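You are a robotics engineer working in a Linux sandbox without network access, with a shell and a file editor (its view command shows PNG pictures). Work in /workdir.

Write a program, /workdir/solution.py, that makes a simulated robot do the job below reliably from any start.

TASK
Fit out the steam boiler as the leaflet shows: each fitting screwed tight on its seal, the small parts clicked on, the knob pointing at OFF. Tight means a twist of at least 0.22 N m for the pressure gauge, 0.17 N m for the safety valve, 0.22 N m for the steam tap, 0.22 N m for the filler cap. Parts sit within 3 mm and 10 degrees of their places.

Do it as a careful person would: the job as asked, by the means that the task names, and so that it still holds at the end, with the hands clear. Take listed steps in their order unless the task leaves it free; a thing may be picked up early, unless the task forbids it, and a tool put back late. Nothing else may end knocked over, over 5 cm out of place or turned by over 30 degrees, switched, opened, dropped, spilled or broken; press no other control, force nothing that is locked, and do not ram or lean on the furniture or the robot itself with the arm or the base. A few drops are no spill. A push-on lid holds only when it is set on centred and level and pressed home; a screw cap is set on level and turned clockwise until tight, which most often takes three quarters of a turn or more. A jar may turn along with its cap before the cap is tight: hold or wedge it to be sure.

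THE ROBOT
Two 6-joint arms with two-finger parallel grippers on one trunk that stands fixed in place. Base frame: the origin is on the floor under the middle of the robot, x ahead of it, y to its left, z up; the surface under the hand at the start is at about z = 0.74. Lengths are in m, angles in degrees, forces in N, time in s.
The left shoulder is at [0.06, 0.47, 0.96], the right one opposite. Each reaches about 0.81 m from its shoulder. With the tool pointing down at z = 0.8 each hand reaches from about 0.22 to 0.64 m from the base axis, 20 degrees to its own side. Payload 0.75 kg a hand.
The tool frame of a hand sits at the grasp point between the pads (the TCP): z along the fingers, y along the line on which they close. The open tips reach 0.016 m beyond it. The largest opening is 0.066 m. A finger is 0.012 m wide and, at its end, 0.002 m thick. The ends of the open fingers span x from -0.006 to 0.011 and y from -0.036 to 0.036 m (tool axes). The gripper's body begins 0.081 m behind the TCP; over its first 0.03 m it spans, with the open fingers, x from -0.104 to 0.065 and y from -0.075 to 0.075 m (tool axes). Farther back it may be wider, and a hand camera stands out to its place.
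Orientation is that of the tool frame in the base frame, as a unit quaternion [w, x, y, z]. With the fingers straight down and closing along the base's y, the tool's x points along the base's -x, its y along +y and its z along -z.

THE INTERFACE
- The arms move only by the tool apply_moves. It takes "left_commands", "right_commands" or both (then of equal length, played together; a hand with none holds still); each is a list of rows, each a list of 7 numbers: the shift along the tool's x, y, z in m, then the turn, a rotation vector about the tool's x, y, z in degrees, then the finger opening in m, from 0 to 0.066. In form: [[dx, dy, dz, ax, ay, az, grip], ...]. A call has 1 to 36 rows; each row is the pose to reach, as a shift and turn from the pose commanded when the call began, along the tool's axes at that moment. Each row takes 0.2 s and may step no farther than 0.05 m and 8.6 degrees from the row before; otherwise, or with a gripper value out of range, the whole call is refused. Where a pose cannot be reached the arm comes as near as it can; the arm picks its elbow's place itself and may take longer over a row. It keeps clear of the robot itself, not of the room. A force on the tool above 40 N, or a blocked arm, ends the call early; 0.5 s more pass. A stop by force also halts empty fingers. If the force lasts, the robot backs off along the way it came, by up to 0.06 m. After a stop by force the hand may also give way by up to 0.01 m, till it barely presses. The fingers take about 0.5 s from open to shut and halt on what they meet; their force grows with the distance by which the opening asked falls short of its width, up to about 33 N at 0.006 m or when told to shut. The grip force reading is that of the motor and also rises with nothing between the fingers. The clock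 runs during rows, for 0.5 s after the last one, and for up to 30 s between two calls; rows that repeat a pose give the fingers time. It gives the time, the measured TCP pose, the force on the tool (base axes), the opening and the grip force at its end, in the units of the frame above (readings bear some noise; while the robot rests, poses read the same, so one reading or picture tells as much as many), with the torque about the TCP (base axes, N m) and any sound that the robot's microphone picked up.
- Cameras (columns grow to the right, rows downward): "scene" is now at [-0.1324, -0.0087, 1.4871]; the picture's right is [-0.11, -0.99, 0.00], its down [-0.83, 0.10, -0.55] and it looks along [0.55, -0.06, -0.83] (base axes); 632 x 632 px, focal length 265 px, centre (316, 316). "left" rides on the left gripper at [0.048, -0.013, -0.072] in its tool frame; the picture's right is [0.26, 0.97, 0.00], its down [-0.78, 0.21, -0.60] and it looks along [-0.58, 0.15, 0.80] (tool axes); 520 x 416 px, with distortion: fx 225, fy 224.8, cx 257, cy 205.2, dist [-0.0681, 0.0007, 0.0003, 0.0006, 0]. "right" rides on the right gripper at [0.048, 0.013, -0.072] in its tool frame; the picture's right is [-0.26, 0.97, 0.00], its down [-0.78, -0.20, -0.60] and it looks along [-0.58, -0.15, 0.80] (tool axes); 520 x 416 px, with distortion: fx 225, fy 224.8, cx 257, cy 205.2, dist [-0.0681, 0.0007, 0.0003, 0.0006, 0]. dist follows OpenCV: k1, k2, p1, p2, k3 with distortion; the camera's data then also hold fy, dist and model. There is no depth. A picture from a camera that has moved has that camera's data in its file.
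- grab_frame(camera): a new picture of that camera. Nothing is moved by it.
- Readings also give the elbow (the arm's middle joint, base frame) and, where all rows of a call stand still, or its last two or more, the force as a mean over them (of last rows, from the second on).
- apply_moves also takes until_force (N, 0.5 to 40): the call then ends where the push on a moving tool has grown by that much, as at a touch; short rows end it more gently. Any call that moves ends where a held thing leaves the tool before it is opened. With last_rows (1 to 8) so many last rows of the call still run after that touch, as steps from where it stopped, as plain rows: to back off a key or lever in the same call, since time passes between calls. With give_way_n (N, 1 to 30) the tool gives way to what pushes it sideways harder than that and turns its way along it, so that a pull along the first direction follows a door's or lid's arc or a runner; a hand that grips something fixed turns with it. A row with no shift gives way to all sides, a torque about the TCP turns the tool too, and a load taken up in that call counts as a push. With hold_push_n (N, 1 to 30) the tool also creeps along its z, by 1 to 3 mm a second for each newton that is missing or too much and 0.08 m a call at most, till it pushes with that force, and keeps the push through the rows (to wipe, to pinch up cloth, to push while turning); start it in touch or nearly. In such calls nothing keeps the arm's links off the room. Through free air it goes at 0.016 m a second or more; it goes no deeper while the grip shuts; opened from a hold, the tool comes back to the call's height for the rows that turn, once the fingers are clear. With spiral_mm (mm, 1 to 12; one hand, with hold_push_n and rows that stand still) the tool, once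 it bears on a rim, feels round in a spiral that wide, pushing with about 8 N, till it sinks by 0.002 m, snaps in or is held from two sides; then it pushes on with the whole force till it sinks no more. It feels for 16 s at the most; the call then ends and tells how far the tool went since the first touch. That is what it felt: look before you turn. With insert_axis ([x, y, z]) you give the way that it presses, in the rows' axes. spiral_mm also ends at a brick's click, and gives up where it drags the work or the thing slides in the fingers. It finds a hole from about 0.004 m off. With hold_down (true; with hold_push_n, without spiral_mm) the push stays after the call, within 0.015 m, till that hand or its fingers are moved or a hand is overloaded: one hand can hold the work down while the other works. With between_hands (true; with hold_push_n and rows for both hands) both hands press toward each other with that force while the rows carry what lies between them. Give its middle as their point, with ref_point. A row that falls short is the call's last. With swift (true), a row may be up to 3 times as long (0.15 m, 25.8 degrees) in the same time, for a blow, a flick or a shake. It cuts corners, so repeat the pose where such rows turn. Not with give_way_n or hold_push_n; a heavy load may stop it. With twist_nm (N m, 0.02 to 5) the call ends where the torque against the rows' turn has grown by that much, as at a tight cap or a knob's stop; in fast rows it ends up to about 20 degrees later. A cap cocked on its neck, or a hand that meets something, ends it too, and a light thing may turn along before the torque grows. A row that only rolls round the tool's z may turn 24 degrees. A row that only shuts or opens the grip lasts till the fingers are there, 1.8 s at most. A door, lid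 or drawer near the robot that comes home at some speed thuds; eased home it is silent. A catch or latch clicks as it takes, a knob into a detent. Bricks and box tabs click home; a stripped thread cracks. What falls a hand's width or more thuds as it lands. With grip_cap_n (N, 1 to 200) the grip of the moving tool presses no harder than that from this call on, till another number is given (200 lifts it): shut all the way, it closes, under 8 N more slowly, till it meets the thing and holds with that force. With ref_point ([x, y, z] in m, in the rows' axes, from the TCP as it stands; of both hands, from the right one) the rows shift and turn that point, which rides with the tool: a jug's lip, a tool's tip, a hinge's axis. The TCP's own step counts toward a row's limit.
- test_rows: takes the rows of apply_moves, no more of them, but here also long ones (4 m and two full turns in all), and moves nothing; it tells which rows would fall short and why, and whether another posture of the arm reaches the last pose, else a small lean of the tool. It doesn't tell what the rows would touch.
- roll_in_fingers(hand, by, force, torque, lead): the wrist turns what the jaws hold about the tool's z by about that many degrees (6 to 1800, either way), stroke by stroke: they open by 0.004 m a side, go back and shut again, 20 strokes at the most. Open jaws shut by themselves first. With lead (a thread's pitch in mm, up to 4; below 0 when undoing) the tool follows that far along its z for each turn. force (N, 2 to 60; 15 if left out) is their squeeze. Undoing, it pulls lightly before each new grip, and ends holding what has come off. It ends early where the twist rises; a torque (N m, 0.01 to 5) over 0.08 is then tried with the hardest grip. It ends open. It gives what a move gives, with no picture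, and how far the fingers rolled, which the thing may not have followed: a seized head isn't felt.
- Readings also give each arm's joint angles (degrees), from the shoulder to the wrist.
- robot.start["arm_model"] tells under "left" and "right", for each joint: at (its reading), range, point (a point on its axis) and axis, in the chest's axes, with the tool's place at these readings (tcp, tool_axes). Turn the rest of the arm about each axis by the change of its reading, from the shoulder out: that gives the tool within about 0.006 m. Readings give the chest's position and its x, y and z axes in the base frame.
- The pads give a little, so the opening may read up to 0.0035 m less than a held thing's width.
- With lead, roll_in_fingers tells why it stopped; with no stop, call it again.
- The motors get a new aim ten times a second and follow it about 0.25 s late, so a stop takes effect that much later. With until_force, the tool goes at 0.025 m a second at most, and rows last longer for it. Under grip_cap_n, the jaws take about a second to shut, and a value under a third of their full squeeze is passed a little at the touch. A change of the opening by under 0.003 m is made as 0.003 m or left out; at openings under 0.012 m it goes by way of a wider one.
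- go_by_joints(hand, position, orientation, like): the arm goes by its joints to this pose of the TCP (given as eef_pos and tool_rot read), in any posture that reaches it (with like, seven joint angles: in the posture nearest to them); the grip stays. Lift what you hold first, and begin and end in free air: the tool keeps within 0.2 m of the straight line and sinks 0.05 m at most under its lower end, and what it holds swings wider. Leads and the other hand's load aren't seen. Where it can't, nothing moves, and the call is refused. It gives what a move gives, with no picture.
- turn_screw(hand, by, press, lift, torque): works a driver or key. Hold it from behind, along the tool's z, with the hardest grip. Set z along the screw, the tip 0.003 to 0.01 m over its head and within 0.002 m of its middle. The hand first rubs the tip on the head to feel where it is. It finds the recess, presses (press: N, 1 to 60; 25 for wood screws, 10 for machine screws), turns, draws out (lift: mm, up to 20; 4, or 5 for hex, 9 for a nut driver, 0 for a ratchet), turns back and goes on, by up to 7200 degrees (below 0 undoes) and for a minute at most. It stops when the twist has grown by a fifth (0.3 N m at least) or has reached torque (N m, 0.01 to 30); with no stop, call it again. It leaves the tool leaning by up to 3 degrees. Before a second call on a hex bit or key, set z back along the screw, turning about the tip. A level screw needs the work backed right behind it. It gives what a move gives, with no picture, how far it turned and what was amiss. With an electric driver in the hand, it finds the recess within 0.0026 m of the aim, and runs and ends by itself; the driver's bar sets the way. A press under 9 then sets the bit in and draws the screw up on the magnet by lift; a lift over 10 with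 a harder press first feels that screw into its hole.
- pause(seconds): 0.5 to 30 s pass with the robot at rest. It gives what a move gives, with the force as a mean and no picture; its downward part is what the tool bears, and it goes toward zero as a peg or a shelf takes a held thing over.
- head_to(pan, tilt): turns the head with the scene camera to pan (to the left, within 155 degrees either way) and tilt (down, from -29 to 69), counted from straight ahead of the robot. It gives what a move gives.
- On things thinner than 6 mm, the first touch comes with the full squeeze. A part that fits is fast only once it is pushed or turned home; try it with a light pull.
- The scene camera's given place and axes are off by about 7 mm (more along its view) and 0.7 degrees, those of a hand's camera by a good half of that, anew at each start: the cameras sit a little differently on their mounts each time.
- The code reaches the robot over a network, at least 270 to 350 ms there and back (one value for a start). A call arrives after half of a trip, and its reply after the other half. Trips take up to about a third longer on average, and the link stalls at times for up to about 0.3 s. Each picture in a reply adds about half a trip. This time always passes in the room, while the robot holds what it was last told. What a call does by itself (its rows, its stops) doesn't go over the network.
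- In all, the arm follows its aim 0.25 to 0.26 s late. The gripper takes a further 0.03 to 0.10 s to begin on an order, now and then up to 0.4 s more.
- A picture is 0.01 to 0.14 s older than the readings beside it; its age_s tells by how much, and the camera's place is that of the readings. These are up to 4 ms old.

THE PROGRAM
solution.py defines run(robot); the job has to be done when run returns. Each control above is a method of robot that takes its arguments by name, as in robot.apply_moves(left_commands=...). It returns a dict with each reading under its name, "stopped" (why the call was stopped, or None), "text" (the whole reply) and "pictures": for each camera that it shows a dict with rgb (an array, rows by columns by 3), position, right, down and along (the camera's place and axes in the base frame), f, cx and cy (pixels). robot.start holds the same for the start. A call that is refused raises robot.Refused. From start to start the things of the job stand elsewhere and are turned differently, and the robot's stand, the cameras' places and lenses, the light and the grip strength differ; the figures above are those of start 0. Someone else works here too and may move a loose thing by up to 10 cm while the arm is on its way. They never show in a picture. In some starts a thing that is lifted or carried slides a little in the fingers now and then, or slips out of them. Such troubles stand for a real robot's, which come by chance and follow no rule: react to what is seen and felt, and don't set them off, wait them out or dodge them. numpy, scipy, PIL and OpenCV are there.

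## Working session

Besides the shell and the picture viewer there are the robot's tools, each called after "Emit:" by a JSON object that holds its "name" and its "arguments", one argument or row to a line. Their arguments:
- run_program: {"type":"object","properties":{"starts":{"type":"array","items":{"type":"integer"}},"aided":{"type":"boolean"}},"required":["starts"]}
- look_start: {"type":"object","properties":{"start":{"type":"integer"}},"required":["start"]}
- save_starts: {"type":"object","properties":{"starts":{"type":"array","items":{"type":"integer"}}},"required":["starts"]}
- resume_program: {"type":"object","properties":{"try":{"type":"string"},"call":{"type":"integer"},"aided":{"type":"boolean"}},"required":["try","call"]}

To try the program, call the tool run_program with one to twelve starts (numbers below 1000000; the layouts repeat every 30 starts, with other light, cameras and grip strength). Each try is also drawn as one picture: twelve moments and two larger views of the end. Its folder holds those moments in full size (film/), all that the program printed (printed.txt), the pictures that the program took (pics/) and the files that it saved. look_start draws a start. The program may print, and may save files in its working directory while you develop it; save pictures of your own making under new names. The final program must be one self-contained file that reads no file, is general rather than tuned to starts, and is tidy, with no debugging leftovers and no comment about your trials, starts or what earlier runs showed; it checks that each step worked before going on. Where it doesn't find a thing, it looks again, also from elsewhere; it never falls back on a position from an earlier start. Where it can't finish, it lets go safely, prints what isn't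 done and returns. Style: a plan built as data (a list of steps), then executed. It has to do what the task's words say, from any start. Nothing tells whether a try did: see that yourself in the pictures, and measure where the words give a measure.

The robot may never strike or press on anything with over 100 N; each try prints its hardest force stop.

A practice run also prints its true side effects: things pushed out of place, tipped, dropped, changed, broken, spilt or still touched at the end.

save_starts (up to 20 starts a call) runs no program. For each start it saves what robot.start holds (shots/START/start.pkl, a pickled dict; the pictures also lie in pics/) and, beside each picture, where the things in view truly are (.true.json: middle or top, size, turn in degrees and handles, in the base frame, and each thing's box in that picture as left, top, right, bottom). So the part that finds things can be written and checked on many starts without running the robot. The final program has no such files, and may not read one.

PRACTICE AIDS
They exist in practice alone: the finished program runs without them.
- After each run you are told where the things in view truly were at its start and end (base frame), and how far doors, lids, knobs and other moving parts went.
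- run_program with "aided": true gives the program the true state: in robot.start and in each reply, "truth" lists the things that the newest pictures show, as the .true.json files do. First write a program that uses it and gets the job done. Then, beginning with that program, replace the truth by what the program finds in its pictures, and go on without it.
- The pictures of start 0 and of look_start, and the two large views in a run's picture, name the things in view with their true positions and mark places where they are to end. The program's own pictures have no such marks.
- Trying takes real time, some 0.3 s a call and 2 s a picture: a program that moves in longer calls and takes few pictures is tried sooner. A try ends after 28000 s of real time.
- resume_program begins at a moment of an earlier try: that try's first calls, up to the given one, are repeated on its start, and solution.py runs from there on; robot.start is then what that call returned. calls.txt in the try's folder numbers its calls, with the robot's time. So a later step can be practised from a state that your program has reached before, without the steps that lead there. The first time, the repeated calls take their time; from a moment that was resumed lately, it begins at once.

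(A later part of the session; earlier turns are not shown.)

```bash
cd /workdir && cat src/h_moves.py src/j_hands.py
```

```text
# ---------------------------------------------------------------------------- getting about and looking round

TABLE_CLUTTER = slab((230, 900), (-700, 700), (740, 815))
BOILER_CLUTTER = slab((-90, 100), (-148, 148), (0, 45))
SURVEY_POINTS = GRID[::7, ::7].reshape(-1, 2)


class Mover(World):
    """Moves one arm at a time, while the other waits aside."""

    def rest_posture(self, side):
        return solve(side, from_above(side, [0.30, 0.42 * SIGN[side], 1.06]))

    def go(self, arm, q, bulks=None):
        """Takes an arm to these joint angles by a free way."""
        for other in self.arms.values():
            if other is not arm and np.abs(other.q - self.rest_posture(other.side))[:3].max() > 12:
                self.travel(other, self.rest_posture(other.side), bulks)
        self.travel(arm, q, bulks)

    def travel(self, arm, q, bulks):
        bulks = self.bulks() if bulks is None else bulks
        if not arm.in_step:
            arm.jump(arm.q)
        for margin in (0.028, 0.015, 0.006):
            path = route(arm, arm.q, q, self.balls(arm), bulks, margin)
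            if path is not None:
                break
        else:
            raise Trouble(f'no free way for the {arm.side} arm')
        arm.insist(arm.glide(path[1:], pace=0.9 if margin > 0.02 and not arm.cradling else 0.5))

    def sweep(self, arm, points, worth, views, distance, most, bulks):
        """Takes pictures of those points that the views so far show least, while that pays."""
        arm.grip = WIDE if arm.held is None else arm.grip
        for _ in range(most if worth.any() else 0):
            wanted = worth * 0.3 ** self.coverage(views, points, distance)
            gain, q = self.vantage(arm, points, wanted, distance, bulks)
            if gain < 0.02 * worth.sum():
                return
            self.go(arm, q, bulks)
            views.append(self.look(arm))
            self.calibrate_on_boiler(views[-1])

    def field(self, side):
        """Points just over the table and the boiler, and how far each is this arm's to look at."""
        points = np.c_[SURVEY_POINTS, self.floor(SURVEY_POINTS) + 0.015]
        open_ = (norm(points - SHOULDER[side], axis=1) < 0.8) & (LEAFLET_BULK.moved(self.leaflet).distance(points) > 0.02)
        return points, open_ * ramp(points[:, 1] * SIGN[side], -0.08, 0.02) * ramp(np.abs(points[:, 1]), 0.7, 0.55)

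    def survey(self):
        """Calibrates both arms on the boiler and finds what lies on the table."""
        self.adopt(np.zeros(len(DOUBT)), DOUBT)
        views = [self.look(arm) for arm in self.arms.values()]
        for view in views:
            self.calibrate_mount(view)
        for side, arm in self.arms.items():
            arm.jump(self.rest_posture(side))
        for pan in (0, 25, -25, 0):
            if self.find_fixtures(self.robot.grab_frame(camera='scene')['pictures']['scene']):
                break
            self.robot.head_to(pan=pan, tilt=50)
        else:
            raise Trouble('the boiler is not in sight')
        for view in views:
            self.calibrate_on_boiler(view, searching=True)
        for side, arm in self.arms.items():
            own = [view for view in views if view.side == side and view.shows_boiler]
            for distance in (0.3, 0.24, 0.22, 0.2, 0.2, 0.24, 0.24):
                if len(own) < 5:
                    marks, bulks = apply(self.boiler, BOILER_MARKS.centres), self.bulks() + [TABLE_CLUTTER]
                    self.go(arm, self.vantage(arm, marks + 0.005 * UP, np.ones(len(marks)), distance, bulks, own)[1], bulks)
                    views.append(self.look(arm))
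                    own += [views[-1]] * self.calibrate_on_boiler(views[-1], searching=len(own) < 4)
            if len(own) < 4:
                raise Trouble(f'the {side} camera cannot make out the boiler')
            self.calibrate_colours(own)
            points, worth = self.field(side)
            self.sweep(arm, points, worth * (points[:, 2] < 0.8), views, 0.3, 7, bulks)
        self.calibrate_afresh(views)
        self.refit_leaflet(views)
        self.identify(views)
        for arm in list(self.arms.values())[::-1] * 2:
            if any(thing.T is None for thing in self.things.values()):
                points, worth = self.field(arm.side)
                self.sweep(arm, points, worth * (points[:, 2] < 0.8), views, 0.2, 4, self.bulks() + [TABLE_CLUTTER])
                self.identify(views)

    def find(self, thing, places=(), views=()):
        """Looks for a thing in the given views, then in new ones: round where it was and the other places where it
        may be, and farther and farther off."""
        bulks, views = self.bulks() + [TABLE_CLUTTER, BOILER_CLUTTER.moved(self.boiler)], list(views)
        places = [self.boiler[:3, 3] if thing.T is None else thing.centre, *places]
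        thing.expected, thing.T = [] if thing.T is None else [thing.T], None
        if views:
            self.identify(views)
        arms = sorted(self.arms.values(), key=lambda arm: norm(places[-1] - SHOULDER[arm.side]))
        for radius, distance, most in ((0.06, 0.19, 3), (0.15, 0.22, 3), (0.3, 0.26, 4), (2, 0.26, 7), (2, 0.2, 8)):
            for arm in arms:
                if thing.T is not None:
                    return
                points, worth = self.field(arm.side)
                off, count = norm(points[:, None, :2] - np.array(places)[:, :2], axis=2).min(1), len(views)
                self.sweep(arm, points, worth * (off < radius), views, distance, most, bulks)
                if len(views) > count:
                    self.review(views)
        if thing.T is None:
            raise Hopeless(f'the {thing.name} is nowhere to be seen')


# ---------------------------------------------------------------------------- taking and setting down


def unspun(T, like):
    """T turned about its own axis to be as near as it can to another pose."""
    return T @ rot('z', heading(T[:3, :3].T @ like[:3, 0]))


def on_boiler(site, height):
    """The pose, in the boiler's frame, of an upright thing on a site with its lower end that high (mm)."""
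    return shift(*np.array([*SITES[site], height]) * MM)


class Handler(Planner):
    """Takes things, carries them and sets them down, looking before and after."""

    def set_grip(self, arm, width, force=200):
        arm.grip = width
        arm.command([arm.aim], wait=1, grip_cap_n=force)

    def shut(self, arm, thing, hold, force):
        self.set_grip(arm, 0, force)
        if abs(arm.width + 0.0015 - hold.width) > 0.0045 or arm.width < 0.002:
            raise Trouble(f'the fingers missed the {thing.name}')

    def slide(self, arm, T, pace=0.3):
        arm.insist(arm.slide(T, pace=pace))

    def rise(self, arm, height=HOVER, pace=0.3):
        self.slide(arm, arm.tool_at(lifted(arm, arm.q, height)), pace)

    def hover(self, arm, T, opening):
        """Brings an empty hand to just above a tool pose."""
        arm.grip = arm.spread = opening
        self.go(arm, arm.joints_for(above(T, HOVER)))

    def merit(self, thing, T, view, outlines):
        """How well a fit is borne out by edges and colours."""
        backdrop, T = Backdrop(view, self.bodies(view, [thing])), inverse(self.camera(view)) @ T
        return agreement(outlines) + 0.3 * backdrop.overlap(thing.shape, T[None])[0]

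    def refit(self, thing, T, views, doubt):
        """Fits a thing that is close to T, whichever way its spout or its mark points."""
        T, outlines = self.refine(thing, T, views, doubt, reaches=(8, 6, 4, 3, 2, 2))
        if thing.period >= 180:
            return self.refine(thing, self.best_spin(thing, T, views, thing.shape), views, doubt, reaches=(4, 2))
        return T, outlines

    def confirm(self, thing, views):
        """Refits a resting thing to close views of it."""
        doubt = self.rest_doubt(thing, thing.T, 0.003, 4) * [1, 1, 1, 1.5, 1.5, 1, 1]
        T, outlines = self.refit(thing, thing.T, views, doubt)
        merit = self.merit(thing, T, views[-1], outlines)
        if merit < 0.5:
            wider = self.try_at(thing, thing.T, [Backdrop(view, self.bodies(view, [thing])) for view in views])
            merit, T = wider if wider[0] > merit + 0.05 else (merit, T)
        if merit < FAINT:
            raise Trouble(f'the {thing.name} is not where it was')
        thing.T = T

    def take(self, thing, grasp):
        arm, hold, planned, views, self.last_taken = grasp.arm, grasp.hold, thing.T, [], thing
        thing.tried_at.append(thing.centre)
        self.hover(arm, planned @ grasp.tool, hold.opening(0.007))
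        for height in (0.016, 0.008):
            views.append(self.look(arm))
            self.confirm(thing, views)
            target = (unspun(thing.T, planned) if hold.any_spin else thing.T) @ grasp.tool
            if norm(gap(target, planned @ grasp.tool)[3:]) > 35:
                raise Trouble(f'the {thing.name} lies otherwise than it seemed')
            self.slide(arm, above(target, height), 0.1)
        lower = min(len(thing.tried_at) - 1, 2) * MM * thing.is_ring
        arm.home_in(above(target, -lower), grasp.point, (0.6 if hold.loose else 0.8) * MM)
        if hold.loose:
            self.set_grip(arm, hold.width + 0.004)
            self.set_grip(arm, hold.width)
        elif hold.roll:  # a wedged ring would kick back under the full squeeze
            self.set_grip(arm, 3.1 * MM)
        else:
            self.shut(arm, thing, hold, thing.squeeze)
        in_hand = inverse(arm.tool) @ (thing.T if thing.period else unspun(thing.T, planned))
        off_centre = apply(in_hand @ grasp.tool, grasp.point)[1]
        arm.held, arm.grasp, arm.in_hand = thing, grasp, shift(y=-off_centre) @ in_hand
        if thing.is_ring:
            arm.ease_up(7 * MM, grasp.point)
        if hold.roll:
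            self.shut(arm, thing, hold, thing.squeeze)
        self.rise(arm, pace=0.12)
        view = self.look(arm)
        try:
            self.check_hand(arm, view)
        except Trouble:
            self.confirm(thing, [view])
            arm.held = None
            raise Trouble(f'the {thing.name} has stayed where it was') from None
        thing.tried_at = []

    def check_hand(self, arm, view):
        """Measures how the held thing sits between the fingers, searching farther where it may have slid or swung.
        A squat thing that is seen end on does not show its tilt, and a cradled ring cannot be beyond the tips."""
        thing, grasp, guess, back = arm.held, arm.grasp, arm.in_hand, inverse(arm.mount)
        pivot, others, eye = apply(grasp.tool, grasp.point), self.bodies(view, [thing]), arm.mount[:3, 3]
        tipping = np.array([6 if grasp.hold.aside else 1.5, 5, 1.5])
        if thing.tilts[0] == 0 and not thing.is_ring:
            tipping *= 0.01 + ramp(angle_between(guess[:3, 2], eye - guess[:3, 3]), 30, 42)
        doubt, backdrop = np.diag([2 * MM, 0.5 * MM, 2 * MM, *tipping, 4]) ** 2, Backdrop(view, others)

        def place(x):
            return back @ vary(guess, pivot, x)

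        def judged(start, spread):
            x, _, outlines = fit([(view, thing.shape, place, others)], spread, start, (9, 7, 5, 3, 2, 2))
            return self.merit(thing, arm.tool @ vary(guess, pivot, x), view, outlines), vary(guess, pivot, x)

        merit, T = judged(None, doubt)
        if merit < (SURE if thing.is_ring else LIKELY):
            wider = judged(search(lambda x: backdrop.overlap(thing.shape, place(x)), 4 * doubt)[0], 4 * doubt)
            merit, T = wider if wider[0] > merit + 0.08 else (merit, T)
        if merit < (0.5 if arm.cradling else 0.15):
            raise Trouble(f'the {thing.name} is not seen in the hand')
        if arm.cradling:
            ray = apply(T, thing.middle) - eye
            T = pose(ray * min(0, (TIP[2] - eye[2]) / ray[2] - 1)) @ T
        arm.in_hand = view.in_hand = T if thing.period else unspun(T, inverse(grasp.tool))

    def let_go(self, arm):
        thing = arm.held
        thing.T, arm.held = arm.tool @ arm.in_hand, None
        self.set_grip(arm, arm.grasp.hold.opening(0.004), thing.squeeze)
        self.rise(arm)

    def landing(self, arm, place):
        """The tool pose that sets the held thing at a place, as nearly so as leaves the hand room and reach."""
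        thing, planned, bulks = arm.held, place @ arm.grasp.tool, self.bulks()
        slip, pivot = gap(place @ inverse(arm.in_hand), planned), apply(planned, arm.grasp.point)
        for share in (0,) if arm.grasp.hold.roll else (1, 0.6, 0.3, 0):
            T = nudge(planned, slip * share * [0, 0, 0, 1, 1, 1], pivot)
            T = pose(apply(place, thing.middle) - apply(T @ arm.in_hand, thing.middle)) @ T
            tips = apply(T, hand_balls(arm.width)[:6, :3] * np.array([[[1, 1, 1]], [[1, -1, 1]]]))[..., 2].min()
            T = above(T, TABLE - min(thing.lowest(T @ arm.in_hand) + 0.5 * MM, tips))
            if clearance(T, hand_balls(arm.width + 0.008), bulks)[0] > MM and slack(arm.joints_for(T)) > 2:
                break
        return T

    def set_down(self, arm, place, looking=True):
        """Sets the held thing on the table."""
        thing, drop = arm.held, place @ arm.grasp.hold.drops[arm.grasp.index[3]]
        self.go(arm, arm.joints_for(above(self.landing(arm, drop), HOVER)))
        if looking:
            self.check_hand(arm, self.look(arm))
        target = self.landing(arm, drop)
        try:
            self.slide(arm, above(target, 0.01), 0.15)
            arm.sink(target, apply(arm.in_hand, thing.middle))
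        except Trouble:
            if arm.held.lowest(arm.tool @ arm.in_hand) > TABLE + 0.025:
                raise
            arm.relax()
        self.let_go(arm)
        thing.T = pose((thing.centre - apply(drop, thing.middle)) * [1, 1, 0]) @ place
        if looking:
            self.confirm(thing, [self.look(arm)])

    def bring(self, thing, goals):
        """Gets a thing into a hand that suits one of the goals, which are poses with the costs of the grasps there;
        returns that arm and that pose."""
        self.dislodge(thing)
        for _ in range(5):
            cost, grasp, place, final = self.plan_transfer(thing, goals, self.bulks([thing]))
            if np.isinf(cost):
                raise Trouble(f'no hand can bring the {thing.name} to its place')
            thing.trying = [grasp.index]
            self.take(thing, grasp)
            if final:
                return grasp.arm, place
            self.set_down(grasp.arm, place)
        raise Trouble(f'the {thing.name} does not come to lie well')

    def move_aside(self, thing):
        self.dislodge(thing)
        self.set_down(*self.bring(thing, self.stops(thing, self.bulks(), True, thing.tilts[:1])))

    def takeable(self, thing):
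        """Whether a hand has an easy grasp on a loose thing. One that has twice stayed where it lies is better
        shoved first, unless it is a ring that lies too flat for that."""
        if thing.T is None or thing.fitted:
            return False
        failures = sum(norm(place - thing.centre) < 0.008 for place in thing.tried_at)
        return (failures < 2 or thing.is_ring and tilt_of(thing.T) < 25) \
            and self.taking_costs(thing, thing.T, self.bulks([thing])).min() < TAKEABLE

    def shove(self, thing, shove):
        arm, planned, end = shove.pusher.arm, thing.centre, shove.pusher.end
        q, start = arm.joints_for(shove.tool), apply(shove.tool, end)
        lift = UP * max(HOVER, thing.surface(thing.T)[:, 2].max() + 0.02 - start[2])
        arm.grip = 0
        self.go(arm, q + stiff_step(arm.side, q, end, lift))
        arm.relax()
        view = self.look(arm)
        if arm.held is not None:
            self.check_hand(arm, view)
            end = pusher(arm, arm.held, arm.in_hand).end
        with suppress(Trouble):  # the pusher may hide the thing
            self.confirm(thing, [view])
        start += (thing.centre - planned) * [1, 1, 0]
        arm.creep(start + lift - 0.01 * UP, end)
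        arm.sink(pose(start + MM * UP - apply(arm.tool, end)) @ arm.tool, end)
        for length, height in ((SHOVE, 0), (SHOVE - 0.014, 0.1), (SHOVE - 0.014, 1)):
            arm.creep(start + shove.way * length + lift * height, end)
        thing.T, thing.tried_at = pose(shove.way * (SHOVE - 0.01)) @ thing.T, []
        self.find(thing, views=[self.look(arm)])

    def pry(self, ring, under):
        """Lifts one side of a ring over the top of its peg with one fingertip, and tips it off."""
        arm, tip, tools, frame = self.plan_pry(ring, under, self.bulks([ring]))
        self.hover(arm, frame @ tools[0], PRYING)
        views, board = [], self.things['seal board']
        for height in (0.02, 0.012):
            views.append(self.look(arm))
            self.confirm(ring, views)
            frame[:3, 3] = *ring.T[:2, 3], np.clip(ring.T[2, 3] - TABLE - PEG_SEAT, -MM, MM) + TABLE + PEG_SEAT
            self.slide(arm, above(frame @ tools[0], height), 0.1)
        for tool in tools[:2]:
            arm.home_in(frame @ tool, tip, 1.2 * MM)
        arm.ease_up(2.5 * MM, tip)
        for tool in tools[2:]:
            self.slide(arm, frame @ tool, 0.04)
        self.rise(arm, pace=0.1)
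        before = board.centre
        self.find(ring)
        self.dragged += board.centre - before

    def dislodge(self, thing):
        """Shoves a thing that no hand can take till one can: with the fingertips, or else with a long part as a rake.
        Parts that are in the way of that are moved aside. A ring is pried off its peg."""
        shoves, moved = 0, [thing]
        for under in np.linspace(4, 6.4, 4) * MM:
            if on_peg(thing, thing.T) and not self.takeable(thing):
                self.pry(thing, under)
        while not self.takeable(thing):
            bulks, shoves = self.bulks([thing]), shoves + 1
            escapes = self.escapes(thing, bulks)
            shove = self.plan_shove([pusher(arm, arm.held, arm.in_hand) for arm in self.arms.values()], thing, escapes, bulks)
            if shove.pusher and shoves < 16:
                self.shove(thing, shove)
            elif self.taking_costs(thing, thing.T, bulks).min() < np.inf:
                break
            elif shoves >= 16 or not self.get_help(thing, escapes, moved):
                raise Trouble(f'no hand can get at the {thing.name}')
        if shoves:
            self.clear_hands()

    def get_help(self, thing, escapes, moved):
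        """Takes a rake with which the thing can be shoved, or else moves one more of its neighbours aside."""
        self.clear_hands()
        for rake in (self.things[name] for name in RAKES):
            if self.takeable(rake):
                goals = [(rake.T, self.rake_costs(rake, thing, escapes, self.bulks([thing, rake])))]
                if self.plan_transfer(rake, goals, self.bulks([rake]))[0] < np.inf:
                    return self.bring(rake, goals)
        for other in sorted(self.placed(moved), key=lambda other: norm(other.centre - thing.centre)):
            if norm(other.centre - thing.centre) < 0.2 and other.holds and not on_peg(other, other.T) and self.takeable(other):
                moved.append(other)
                self.move_aside(other)
                return True
        return False

    def clear_hands(self):
        """Gets the hands empty and up in free air; returns the places where what they held may be."""
        places = []
        for arm in self.arms.values():
            thing, low = arm.held, arm.tool[2, 3] < 0.98
            if low or thing is not None:
                arm.relax()
            if thing is not None:
                places.append(apply(arm.tool @ arm.in_hand, thing.middle))
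                arm.held = thing if arm.width > 0.002 else None
            if arm.held is None and arm.grip < arm.spread:
                self.set_grip(arm, arm.spread)
            if low and not arm.slide(arm.tool_at(lifted(arm, arm.q, HOVER)), pace=0.12):
                arm.relax()
                arm.held = None
                self.set_grip(arm, min(arm.spread + 0.01, WIDE))
                self.rise(arm, pace=0.12)
            if arm.held is not None:
                cost, place = min(((costs[arm.grasp.index], T) for T, costs in self.stops(thing, self.bulks(), True)),
                                  key=lambda stop: stop[0])
                self.set_down(arm, place if np.isfinite(cost) else thing.T, looking=False)
                places.append(thing.centre)
            if arm.tool[2, 3] < 0.96:
                self.travel(arm, lifted(arm, arm.q, 0.08), None)
        return places

    def boiler_seen(self, view, site):
        """The boiler's pose as this one view shows it, which holds for small moves of that arm."""
        guess, back, centre = self.boiler, inverse(self.camera(view)), np.r_[SITES[site], 0] * MM
        doubt, others = np.diag([1.5 * MM] * 3 + [0.5] * 3 + [0.01]) ** 2, self.boiler_target(view)[3]

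        def place(x):
            return back @ vary(guess, centre, x)

        x = fit([(view, BOILER_MARKS, place, others + [(BOILER_CASE, back @ guess)])], doubt, reaches=(7, 5, 3, 2))[0]
        return vary(guess, centre, fit([(view, BOILER, place, others)], doubt, x, (2, 2))[0])

    def sight(self, arm, site, rest):
        """Looks at the held thing and the boiler; returns the tool pose that puts the thing at a pose on a site."""
        view = self.look(arm)
        self.check_hand(arm, view)
        target = self.boiler_seen(view, site) @ rest @ inverse(arm.in_hand)
        if clearance(target, hand_balls(arm.width), self.bulks())[0] < -3 * MM or slack(arm.joints_for(target)) < -6:
            raise Trouble(f'the {arm.held.name} sits badly in the hand')
        return target

    def line_up(self, arm, site, rest, entry):
        """Brings the held thing over a site, its lower end just above the entry; returns the tool pose at which
        it would rest there in a pose given in the boiler's frame."""
        clear = entry - arm.held.lowest(rest)
        self.go(arm, arm.joints_for(above(self.boiler @ rest @ inverse(arm.in_hand), clear + 0.03)))
        for tries in range(4):
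            for height, across in ((14, 3), (4, 1.5), (3, 0.45)):
                target = self.sight(arm, site, rest)
                arm.home_in(above(target, clear + height * MM), arm.in_hand[:3, 3], across * MM)
            if norm(arm.error(target, arm.in_hand[:3, 3])[:2]) < (0.7 + 0.3 * tries) * MM:
                return target
            self.rise(arm, 0.022)
        raise Trouble(f'the {arm.held.name} does not come into line')

    def inspect(self, arm, thing, site):
        """Looks for a thing at each height at which it may be on its site; returns its pose from that site."""
        view = self.look(arm)
        seen = self.boiler_seen(view, site) @ inverse(self.boiler)
        doubt, best = np.array([0.8 * MM, 0.8 * MM, 2.5 * MM, 4, 4, 0.1, 8]), (0.0, None)
        for start in sorted(thing.haunts, key=lambda T: abs(T[2, 3] - thing.T[2, 3])):
            if best[0] < SURE or thing.is_ring:
                T, outlines = self.refit(thing, seen @ unspun(start, thing.T), [view], doubt)
                best = max(best, (self.merit(thing, T, view, outlines), T), key=lambda found: found[0])
        merit, T = best
        if merit < FAINT:
            raise Trouble(f'the {thing.name} is not seen on its site')
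        thing.T = inverse(seen) @ T
        return inverse(self.boiler @ on_boiler(site, 0)) @ thing.T
```

```bash
cd /workdir && cat dev/rec.py dev/hlp.py dev/e27.py dev/e30.py dev/sec.sh dev/cs.py dev/tp.py
```

```text
import pickle, time, traceback
np.set_printoptions(precision=2, suppress=True, linewidth=200)
LOG=[]
class Rec:
    def __init__(s,r): s._r=r;s.start=r.start;s.Refused=r.Refused;s.last=r.start;s.truth={};LOG.append(('start',{},s._strip(r.start)))
    def _strip(s,o):
        d={k:v for k,v in o.items() if k!='pictures'}
        t=o.get('truth') or []
        if isinstance(t,dict): t=t.get('things',[])
        for a in t: s.truth[a['name']]=a
        if 'time' in o: s.time=o['time']
        d['pictures']={c:{k:v for k,v in p.items() if k!='rgb'} for c,p in o.get('pictures',{}).items()};return d
    def __getattr__(s,n):
        def f(**k):
            o=getattr(s._r,n)(**k);LOG.append((n,k,s._strip(o)));s.last=o
            if o.get('stopped') and 'left the tool' not in o['stopped'] and 'torque grew' not in o['stopped'] or 'out of reach' in o['text']: print('!!',ncalls(),(o.get('stopped') or str(extra(o)))[:90])
            return o
        return f
def extra(o): return [l for l in o['text'].split('\n') if not l.startswith(('left_','right_','chest','head pan','time','left joints allow','right joints allow'))]
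def note(tag,**k): LOG.append(('note:'+tag,k,{}))
import builtins
say=builtins.print
TRACE=open('trace.txt','w')
def print(*a,**k): say(*a,**k,file=TRACE,flush=True)
def run(robot):
    try: main(Rec(robot))
    except Exception: say(traceback.format_exc()[-1000:]);print(traceback.format_exc())
    finally: pickle.dump(LOG,open('log.pkl','wb'))
TN=lambda n:n.replace('blue stopper','blue outlet stopper').replace(' lens',' lamp lens')
def ncalls(): return sum(1 for n,_,_ in LOG if not n.startswith('note') and n!='start')+Rec.base
Rec.base=0
def save(W,tag):
    d=dict(tints=W.tints,errors=W.errors,doubt=W.doubt,boiler_guess=W.boiler_guess,leaflet=W.leaflet,call=ncalls(),truth=W.robot.truth,
        things={n:(t.T,t.fitted) for n,t in W.things.items()},arms={s:(a.aim,a.in_step,a.lean,a.grip,a.held and (a.held.name,a.grasp.index),a.in_hand) for s,a in W.arms.items()},
        first={s:(dict(rgb=v.raw,f=v.focal[0],fy=v.focal[1],cx=v.middle[0],cy=v.middle[1],dist=v.distortion),None) for s,v in W.first_views.items()})
    pickle.dump(d,open('ck_%s.pkl'%tag,'wb'));print('ck',tag,d['call'])
def load(W,path):
    d=pickle.load(open('/workdir/runs/%s/ck_%s.pkl'%tuple(path.split(':')),'rb'));W.adopt(d['errors'],d['doubt']);W.boiler_guess,W.leaflet=d['boiler_guess'],d['leaflet'];Rec.base=d['call'];W.tints=d.get('tints',W.tints)
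    if hasattr(W.robot,'truth'): W.robot.truth={**d['truth'],**W.robot.truth}
    for n,(T,f) in d['things'].items(): W.things[n].T,W.things[n].fitted=T,f
    for s,a in W.arms.items(): a.aim,a.in_step,a.lean,a.grip,h,a.in_hand=d['arms'][s];a.held=h and W.things[h[0]];a.grasp=h and W.grasp_at(a.held.holds,h[1])
    for s,(p,m) in d['first'].items(): v=W.first_views[s]=View(p,W.tints[s]);v.side,v.width,v.held,v.window=s,WIDE,None,None
import sys
VERBOSE=False;CUR=[''];MERIT=[0]
E6=np.array([1e3,1e3,1e3,1,1,1])
def hook(cls,name):
    def deco(f):
        old=getattr(cls,name);setattr(cls,name,lambda *a,**k:f(old,*a,**k))
    return deco
def tr(W,n): t=W.robot.truth.get(TN(n),{});return '%s y%s t%s'%(t.get('centre'),t.get('yaw'),t.get('tilt'))
def sounds(arm): return [l[:50] for l in extra(arm.reply) if l.strip() and 'stops so far' not in l][:2] or ''
def caller(n=3): return sys._getframe(n).f_code.co_name
@hook(Handler,'merit')
def _(old,W,th,T,v,outs):
    m=old(W,th,T,v,outs);MERIT.append(round(float(m),2));note('fit',kind=caller(),name=th.name,T=T,agree=agreement(outs),merit=m,errors=W.errors,boiler=W.boiler,side=v.side);return m
@hook(Handler,'check_hand')
def _(old,W,arm,v):
    MERIT.clear();n=arm.held.name
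    try: old(W,arm,v)
    except Trouble: print('   unseen c%d w%.1f'%(ncalls(),arm.width*1e3),MERIT,tr(W,n));raise
@hook(Handler,'take')
def _(old,W,th,g):
    print(' take %s c%d %s hold %d lean %.0f'%(th.name,ncalls(),g.arm.side,th.holds.index(g.hold),angle_between((th.T@g.tool)[:3,2],-UP)),tr(W,th.name));old(W,th,g)
    print('  held c%d w%.1f g%.0f'%(ncalls(),g.arm.width*1e3,g.arm.reply[g.arm.side+'_grasp_force']),MERIT,(gap(g.arm.in_hand@g.tool@pose(g.point),pose(g.point))*E6).round(1),tr(W,th.name))
@hook(Handler,'set_down')
def _(old,W,arm,place,**k):
    th=arm.held;old(W,arm,place,**k);print('  set c%d'%ncalls(),(th.centre*1e3).round(),'t%.0f'%angle_between(th.T[:3,2],UP),tr(W,th.name))
@hook(Handler,'sight')
def _(old,W,arm,site,rest):
    T=old(W,arm,site,rest);e=-arm.error(T,arm.in_hand[:3,3])*E6;note('sight',e=e,name=arm.held.name,in_hand=arm.in_hand)
    if e[2]<rest[2,3]*0+[s.entry-s.rest for s in FITTING if s.part==arm.held.name][0]+8: print('   sight c%d'%ncalls(),e.round(1)[:5],MERIT,tr(W,arm.held.name))
    return T
@hook(Arm,'sink')
def _(old,arm,T,p,**k):
    c=ncalls();left=old(arm,T,p,**k);who=caller()
    if who in('insert','slip_over','shove'): print('  sink c%d n%d'%(ncalls(),ncalls()-c),(-arm.error(T,p)*E6).round(1)[:5],'w%.1f F%.0f'%(arm.width*1e3,norm(arm.force)),tr(arm,CUR[0]),sounds(arm))
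    return left
@hook(Arm,'rub')
def _(old,arm,T,p):
    c=ncalls();R=old(arm,T,p);print('  rub n%d'%(ncalls()-c),(gap(R,T)[:2]*1e3).round(1));return R
@hook(Arm,'push')
def _(old,s,T,p,*a,**k):
    c=s.clicks;n=ncalls();left=old(s,T,p,*a,**k);print('  push c%d n%d left %.1f click %d'%(ncalls(),ncalls()-n,left*1e3,s.clicks-c),s.side[0],'lean %.0f'%angle_between(s.tool[:3,2],-UP),(s.error(T,p)[:2]*1e3).round(1),tr(s,CUR[0]));return left
@hook(Handler,'inspect')
def _(old,W,arm,th,site):
    T=old(W,arm,th,site);print('  seat c%d'%ncalls(),(T[:3,3]*1e3).round(1),'tilt %.1f head %.0f'%(angle_between(T[:3,2],UP),heading(T[:3,0])),tr(W,th.name));return T
@hook(Fitter,'best_stroke')
def _(old,W,th,*a):
    g,stroke=old(W,th,*a)
    if caller()!='look_over': print('  strokes c%d'%ncalls(),g.arm.side,stroke,'lean %.0f'%angle_between(g.tool[:3,2],-UP),caller())
    return g,stroke
@hook(Fitter,'wrench')
def _(old,W,th,g,T,*r,**k):
    e=old(W,th,g,T,*r,**k);print('  turn %.0f'%e[0],e[1],tr(W,CUR[0])[15:]);return e
@hook(Fitter,'twists')
def _(old,W,g,T,stroke):
    L=[]
    try:
        for t in old(W,g,T,stroke): L.append(round(float(t),2));yield t
    finally: print('  twists w%.0f'%(g.arm.width*1e3),L,tr(W,CUR[0])[15:])
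@hook(Handler,'shove')
def _(old,W,th,sh):
    print('  shove',th.name,'c%d t%.0f'%(ncalls(),W.robot.time),(apply(th.T,th.shape.centre)*1e3).round(),'tilt %.0f'%angle_between(th.T[:3,2],UP),tr(W,th.name),'%.1f %s %s way %.0f h%.0f'%(sh.cost,sh.pusher.arm.side,'rake' if sh.pusher.width else 'tips',heading(sh.way),(apply(sh.tool,sh.pusher.end)[2]-TABLE)*1e3));old(W,th,sh)
def fresh(robot,ck=None):
    W=Fitter(robot)
    if ck: load(W,ck)
    else: W.survey();save(W,'survey');print('missing',[n for n,t in W.things.items() if t.T is None])
    return W
def held(W): return W.arms['left' if W.arms['left'].held else 'right']
def simple(W,names=None,stop=False,limit=5500,plan=None):
    out=[];broken=set()
    for step in plan or PLAN:
        ready=step.action is Fitter.lay_ready;tag=('ready ' if ready else '')+step.part
        if (names is None or step.part in names) and not W.things[step.part].fitted and W.robot.time<limit and step.site not in broken:
            c=ncalls();print('==',tag,'t%.0f c%d'%(W.robot.time,c));CUR[0]=step.part
            try:
                ok=W.carry_out(step)
                if ok and ncalls()>c: save(W,tag.replace(' ','_'))
                if not ok: print('FAILED',tag);attempt(W.withdraw)
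            except Exception: print(traceback.format_exc());ok=False;out.append('EXC')
            if not ok: broken.add(step.site)
            if not ok or W.things[step.part].misses or ready and ncalls()>c: out.append('%s %s'%(tag,'FAILED' if not ok else '+%d'%W.things[step.part].misses))
            if stop and not ok: break
    attempt(W.withdraw);s='END t%.0f cpu %.0f c%d %s'%(W.robot.time,time.process_time(),ncalls(),'; '.join(out));say(s);print(s)
NAMES=[s.part for s in FITTING]
@hook(Handler,'pry')
def _(old,W,th,under):
    print(' pry %s c%d'%(th.name,ncalls()),tr(W,th.name),tr(W,'seal board'))
    try: old(W,th,under)
    finally: print('  pried c%d'%ncalls(),None if th.T is None else ((th.centre*1e3).round(),round(tilt_of(th.T))),tr(W,th.name),tr(W,'seal board'))
@hook(Arm,'creep')
def _(old,arm,g,p):
    far=norm((g-apply(arm.tool,p))[:2]);c=ncalls();Z=[];st=arm.step_to
    def f(*a): st(*a);Z.append(round((apply(arm.tool,p)-g)[2]*1e3))
    arm.step_to=f
    try: old(arm,g,p)
    finally: del arm.step_to
    if far>.02: print('   creep c%d'%ncalls(),((apply(arm.tool,p)-g)*1e3).round(),Z,'F%.0f'%norm(arm.force))
def main(robot):
    global VERBOSE,TRIES;VERBOSE=False;TRIES=6
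    simple(fresh(robot))
def main(robot):
    global TRIES;TRIES=4
    simple(fresh(robot),plan=FITTING[:4],limit=1500)
#!/bin/bash
# sec.sh RUN_startNN 'part'
awk -v p="== $2" 'index($0,"==")==1{on=index($0,p)==1} on' /workdir/runs/$1/trace.txt | grep -v '^  turn' | cut -c1-${3:-190}
from lib import *
run=sys.argv[1]
LOG=getlog(run);calls=[(n,k,o) for n,k,o in LOG if not n.startswith('note') and n!='start']
for rng in sys.argv[2:]:
    a,b=map(int,(rng+'-'+rng).split('-')[:2])
    for i in range(a,b+1):
        n,k,o=calls[i-1]
        if n=='grab_frame': print(i,'pic',k['camera']);continue
        s='left' if 'left_commands' in k or k.get('hand')=='left' else 'right';rows=k.get(s+'_commands',[[0]*7])
        w,x,y,z=o[s+'_tool_rot'];T=pose(o[s+'_eef_pos'],Rotation.from_quat([x,y,z,w]).as_matrix())
        print(i,n[:2],s[0],len(rows),'p',(T[:3,3]*1e3).round(),'q',solve(s,T).round(),'F',np.round(o[s+'_contact_force']),'w%.1f/%.1f g%.0f'%(o[s+'_gripper_width']*1e3,rows[-1][6]*1e3,o[s+'_grasp_force']),(o['stopped'] or '')[8:70])
"""tp.py RUN a-b : fingertip paths in my frame"""
from off import *
W,V=world(sys.argv[1]);a,b=map(int,sys.argv[2].split('-'))
for i,(n,k,o) in enumerate(W.L):
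    if a<=W.cnt[i]<=b:
        if n=='note:fit' and k['kind']!='inspect': W.adopt(k['errors'],W.doubt);print('   fit',k['kind'],k['name'],'%.2f'%k['merit'],(k['T'][:3,3]*1e3).round(1),'t%.0f'%tilt_of(k['T']))
        elif n=='apply_moves':
            s='left' if 'left_commands' in k else 'right';arm=W.arms[s];arm.take_reading(o)
            tips=apply(arm.tool,TIP+np.outer([1,-1],[0,arm.width/2,0]))*1e3
            print(W.cnt[i],s[0],tips[tips[:,2].argmin()].round(1),'mid',tips.mean(0).round(1),'w%.1f'%(arm.width*1e3),'F',arm.force.round())
```

```bash
cd /workdir/dev && ./sec.sh 093_start137 'blue seal' 170 | tail -40; python cs.py 093_start137 530-600 | cut -c1-150
```

```text
== blue seal t743 c401
 take blue seal c401 left hold 0 lean 30 [0.375, 0.302, 0.764] y-83.0 t0
  held c423 w22.6 g7 [1.02] [ 0.1  0.1  0.1 -0.4 -0.2 -0.2] [0.376, 0.301, 0.813] y-83.0 t0
   sight c436 [-0.2  0.4  5.7 -0.8  0.1] [1.06] [0.545, 0.055, 0.869] y62.0 t1
   sight c458 [ 1.2  0.   6.4 -0.4 -0.2] [1.06] [0.546, 0.055, 0.87] y61.0 t2
  sink c466 n4 [ 0.3 -0.5  2.2 -0.6  0.1] w22.3 F10 [0.545, 0.055, 0.863] y61.0 t2 
  sink c471 n2 [-0.  -0.2  1.5  0.3  0.1] w22.3 F9 [0.545, 0.055, 0.863] y61.0 t2 
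  seat c475 [-0.  -0.1 20.8] tilt 2.4 head -120 [0.545, 0.055, 0.863] y61.0 t2
  push c503 n13 left 10.5 click 0 l lean 31 [-0.4 -0.2] [0.545, 0.055, 0.858] y60.0 t19
  seat c507 [ 0.2 -0.1 14.5] tilt 1.2 head -120 [0.545, 0.055, 0.858] y60.0 t19
  push c539 n20 left 5.7 click 0 l lean 42 [-8.2  8.6] [0.545, 0.055, 0.851] y59.0 t20
  seat c543 [-0.2  0.  12.2] tilt 1.0 head -121 [0.545, 0.055, 0.851] y59.0 t20
blue seal, try 1: something is in the way of the left hand
  push c592 n16 left 66.9 click 0 l lean 33 [-2.9  4.7] [0.545, 0.055, 0.851] y58.0 t19
  seat c596 [ 0.8  0.4 20.2] tilt 21.1 head 10 [0.545, 0.055, 0.851] y58.0 t19
  push c632 n17 left 67.6 click 0 l lean 40 [-4.4  3. ] [0.545, 0.055, 0.851] y58.0 t18
  seat c636 [ 0.5  1.1 20.3] tilt 20.4 head 6 [0.545, 0.055, 0.851] y58.0 t18
blue seal, try 2: something is in the way of the left hand
  push c691 n21 left 64.0 click 0 l lean 35 [-3.7  4.7] [0.545, 0.054, 0.85] y53.0 t3
  seat c695 [ 0.6  0.1 20.6] tilt 20.3 head -9 [0.545, 0.054, 0.85] y53.0 t3
  push c734 n17 left 58.7 click 0 l lean 36 [-2.7  5.9] [0.545, 0.054, 0.85] y53.0 t3
blue seal, try 3: the blue seal is not seen on its site
  push c788 n17 left 67.8 click 0 l lean 35 [-2.1  4.7] [0.545, 0.054, 0.85] y53.0 t3
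  seat c792 [ 0.5  0.3 20.6] tilt 20.7 head -4 [0.545, 0.054, 0.85] y53.0 t3
  push c837 n18 left 63.7 click 0 l lean 36 [-3.4  4.7] [0.545, 0.054, 0.85] y53.0 t3
blue seal, try 4: the blue seal is not seen on its site
FAILED blue seal
END t1430 cpu 105 c845 green seal +1; blue seal FAILED
530 ap l 2 p [531.  40. 876.] q [-53.  54.  48.  40.  65. 100.] F [-2.  2. 11.] w15.5/15.5 g1 
531 ap l 2 p [531.  39. 874.] q [-53.  54.  49.  40.  64.  99.] F [ 11. -18.   9.] w15.2/15.5 g1 
532 ap l 2 p [531.  39. 874.] q [-53.  53.  49.  40.  63.  99.] F [  9. -12.  11.] w15.2/15.5 g1 
533 ap l 2 p [530.  39. 874.] q [-53.  53.  50.  40.  63.  98.] F [  8. -13.  16.] w15.2/15.5 g1 
534 ap l 2 p [531.  39. 873.] q [-53.  53.  50.  40.  63.  98.] F [ 12. -18.  18.] w15.2/15.5 g1 
535 ap l 2 p [530.  39. 873.] q [-53.  53.  50.  40.  62.  98.] F [ 15. -21.  21.] w15.2/15.5 g0 
536 ap l 2 p [530.  39. 872.] q [-53.  53.  51.  40.  62.  98.] F [ 1. -0. 20.] w15.2/15.5 g1 
537 ap l 2 p [530.  40. 869.] q [-53.  53.  51.  40.  62.  98.] F [ 18. -24.  26.] w15.5/15.5 g1 
538 ap l 1 p [530.  40. 872.] q [-53.  52.  51.  40.  62.  98.] F [-12.  18.   1.] w15.2/15.5 g0 
539 ap l 6 p [537.  32. 915.] q [-53.  49.  51.  42.  60.  98.] F [ 10. -12.  -4.] w15.2/15.5 g0 
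540 ap l 2 p [537.  32. 916.] q [-53.  49.  51.  42.  60.  98.] F [-1.  4. -8.] w25.1/25.5 g0 
541 ap l 11 p [535.  30. 976.] q [-53.  46.  46.  41.  65. 102.] F [ 0.  2. -9.] w25.1/25.5 g0 
542 ap l 2 p [536.  30. 981.] q [-53.  45.  46.  41.  65. 103.] F [ 20. -27.   2.] w66.0/66.0 g0 
543 pic left
544 ap l 26 p [537.  42. 972.] q [-43.  40.  51.   3.  58. -43.] F [ 20. -20.   3.] w15.2/15.5 g0 
545 ap l 16 p [545.  49. 968.] q [ -36.   40.   55.  -21.   54. -131.] F [ 23. -18.   1.] w15.2/15.5 g0 
546 pic left
547 ap l 2 p [542.  54. 964.] q [ -36.   40.   55.  -20.   56. -133.] F [ 6. -4. -5.] w15.2/15.5 g0 
548 ap l 2 p [540.  55. 965.] q [ -36.   40.   54.  -20.   58. -134.] F [-4.  2. -4.] w15.2/15.5 g0 
549 ap l 2 p [540.  56. 969.] q [ -36.   40.   54.  -19.   59. -135.] F [-14.  10.  -3.] w15.2/15.5 g0 
550 ap l 2 p [541.  56. 967.] q [ -36.   40.   52.  -19.   60. -135.] F [-22.  14.  -6.] w15.2/15.5 g0 
551 ap l 6 p [ 540.   52. 1010.] q [ -36.   37.   51.  -20.   60. -134.] F [ 5. -3. -5.] w15.2/15.5 g0 
552 ap l 13 p [ 532.   56. 1072.] q [ -36.   34.   46.  -19.   65. -136.] F [-2.  2. -9.] w15.2/15.5 g0 
553 ap l 9 p [498.  47. 965.] q [-45.  35.  60.   3.  59. -99.] F [ 20. -17.   4.] w66.0/66.0 g0 
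554 pic left
555 ap l 13 p [537. 115. 981.] q [ -31.   30.   68.  -20.   54. -157.] F [ 20. -14.   3.] w66.0/66.0 g0 
556 pic left
557 ap l 9 p [506.  58. 990.] q [ -46.   31.   65.   13.   54. -133.] F [-14.  15.  -3.] w66.0/66.0 g0 
558 pic left
559 ap l 6 p [543.  49. 949.] q [ -36.   41.   55.  -21.   55. -132.] F [-20.  13.  -3.] w15.2/15.5 g0 
560 pic left
561 ap l 2 p [543.  52. 945.] q [ -35.   42.   55.  -21.   56. -132.] F [ 5. -2.  4.] w15.2/15.5 g0 
562 ap l 2 p [544.  55. 943.] q [ -35.   42.   55.  -20.   57. -133.] F [ 2. -2.  5.] w15.2/15.5 g0 
563 ap l 2 p [542.  57. 936.] q [ -35.   42.   55.  -20.   57. -134.] F [ 1. -1.  4.] w15.2/15.5 g0 
564 ap l 2 p [540.  58. 929.] q [ -35.   42.   56.  -20.   57. -134.] F [-6.  5.  3.] w15.2/15.5 g0 
565 ap l 2 p [541.  57. 925.] q [ -36.   43.   56.  -20.   56. -134.] F [ 4. -2.  7.] w15.2/15.5 g0 
566 ap l 2 p [540.  56. 918.] q [ -36.   43.   56.  -20.   55. -134.] F [ 5. -3.  7.] w15.2/15.5 g0 
567 ap l 2 p [540.  56. 912.] q [ -36.   43.   57.  -20.   54. -133.] F [ 5. -3.  6.] w15.2/15.5 g0 
568 ap l 2 p [539.  56. 903.] q [ -36.   44.   57.  -21.   54. -133.] F [-11.   7.   1.] w15.2/15.5 g0 
569 ap l 2 p [539.  56. 901.] q [ -36.   44.   57.  -21.   54. -132.] F [-3.  3.  4.] w15.2/15.5 g0 
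570 ap l 2 p [541.  56. 900.] q [ -36.   44.   58.  -20.   53. -133.] F [ 3. -1.  5.] w15.2/15.5 g0 
571 ap l 2 p [540.  57. 894.] q [ -36.   44.   59.  -20.   52. -133.] F [ 5. -3.  6.] w15.2/15.5 g0 
572 pic left
573 ap l 2 p [540.  57. 888.] q [ -36.   45.   59.  -21.   52. -132.] F [-14.   9.   1.] w15.2/15.5 g0 
574 ap l 2 p [539.  56. 887.] q [ -36.   45.   59.  -21.   52. -132.] F [-8.  5.  3.] w15.2/15.5 g0 
575 ap l 2 p [539.  56. 883.] q [ -36.   45.   58.  -21.   52. -132.] F [-14.  10.   2.] w15.2/15.5 g0 
576 ap l 2 p [539.  56. 883.] q [ -36.   45.   58.  -21.   52. -132.] F [-20.  15.   0.] w15.2/15.5 g0 
577 ap l 2 p [540.  56. 882.] q [ -36.   46.   58.  -21.   52. -133.] F [-13.  10.   2.] w15.2/15.5 g0 
578 ap l 2 p [541.  55. 882.] q [ -36.   46.   58.  -21.   52. -132.] F [-5.  4.  4.] w15.2/15.5 g0 
579 ap l 2 p [540.  55. 881.] q [ -36.   46.   58.  -21.   52. -132.] F [-3.  1.  5.] w15.2/15.5 g0 
580 ap l 2 p [539.  56. 876.] q [ -36.   46.   58.  -21.   52. -132.] F [-13.   8.   2.] w15.2/15.5 g0 
581 ap l 2 p [539.  56. 873.] q [ -36.   46.   58.  -21.   52. -133.] F [-18.  13.   1.] w15.2/15.5 g0 
582 ap l 2 p [539.  56. 872.] q [ -36.   47.   58.  -21.   52. -133.] F [-20.  15.   3.] w15.2/15.5 g0 
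583 ap l 2 p [540.  55. 872.] q [ -36.   47.   58.  -21.   51. -132.] F [-10.   7.   6.] w14.9/15.5 g0 
584 ap l 2 p [540.  55. 872.] q [ -36.   47.   58.  -21.   51. -132.] F [-12.   9.   7.] w15.2/15.5 g0 
585 ap l 10 p [545.  49. 891.] q [ -36.   46.   58.  -22.   51. -130.] F [ 0. -0. -9.] w15.2/15.5 g0 
586 ap l 3 p [540.  52. 909.] q [ -36.   43.   59.  -22.   51. -130.] F [ 22. -16.  -4.] w15.2/15.5 g0 
587 ap l 2 p [536.  56. 914.] q [ -36.   42.   59.  -21.   53. -131.] F [-2.  0. -8.] w15.2/15.5 g0 
588 ap l 1 p [537.  56. 919.] q [ -36.   42.   58.  -20.   54. -131.] F [-7.  5. -7.] w15.2/15.5 g0 
589 ap l 1 p [538.  56. 923.] q [ -36.   42.   57.  -20.   55. -132.] F [-11.   7.  -7.] w15.2/15.5 g0 
590 ap l 1 p [540.  57. 928.] q [ -36.   42.   56.  -19.   56. -133.] F [-17.  11.  -4.] w15.2/15.5 g0 
591 ap l 1 p [538.  58. 932.] q [ -36.   42.   55.  -19.   57. -133.] F [-22.  15.  -3.] w15.2/15.5 g0 
592 ap l 6 p [541.  52. 974.] q [ -36.   39.   54.  -19.   57. -132.] F [-0. -0. -8.] w15.2/15.5 g0 
593 ap l 2 p [541.  51. 975.] q [ -36.   39.   54.  -19.   57. -131.] F [10. -7. -4.] w25.1/25.5 g0 
594 ap l 9 p [ 540.   52. 1032.] q [ -36.   38.   46.  -18.   64. -134.] F [-14.   9.  -8.] w25.1/25.5 g0 
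595 ap l 2 p [ 539.   51. 1034.] q [ -36.   38.   46.  -18.   64. -134.] F [-15.  10.  -9.] w66.0/66.0 g0 
596 pic left
597 ap l 3 p [546.  53. 945.] q [ -32.   45.   52.  -35.   60. -110.] F [-15.   9.  -1.] w15.2/15.5 g0 
598 pic left
599 ap l 2 p [545.  55. 939.] q [ -32.   45.   52.  -34.   61. -110.] F [-9.  4.  2.] w15.2/15.5 g0 
600 ap l 2 p [544.  57. 931.] q [ -32.   45.   53.  -34.   61. -111.] F [ 6. -4.  5.] w15.2/15.5 g0 
```

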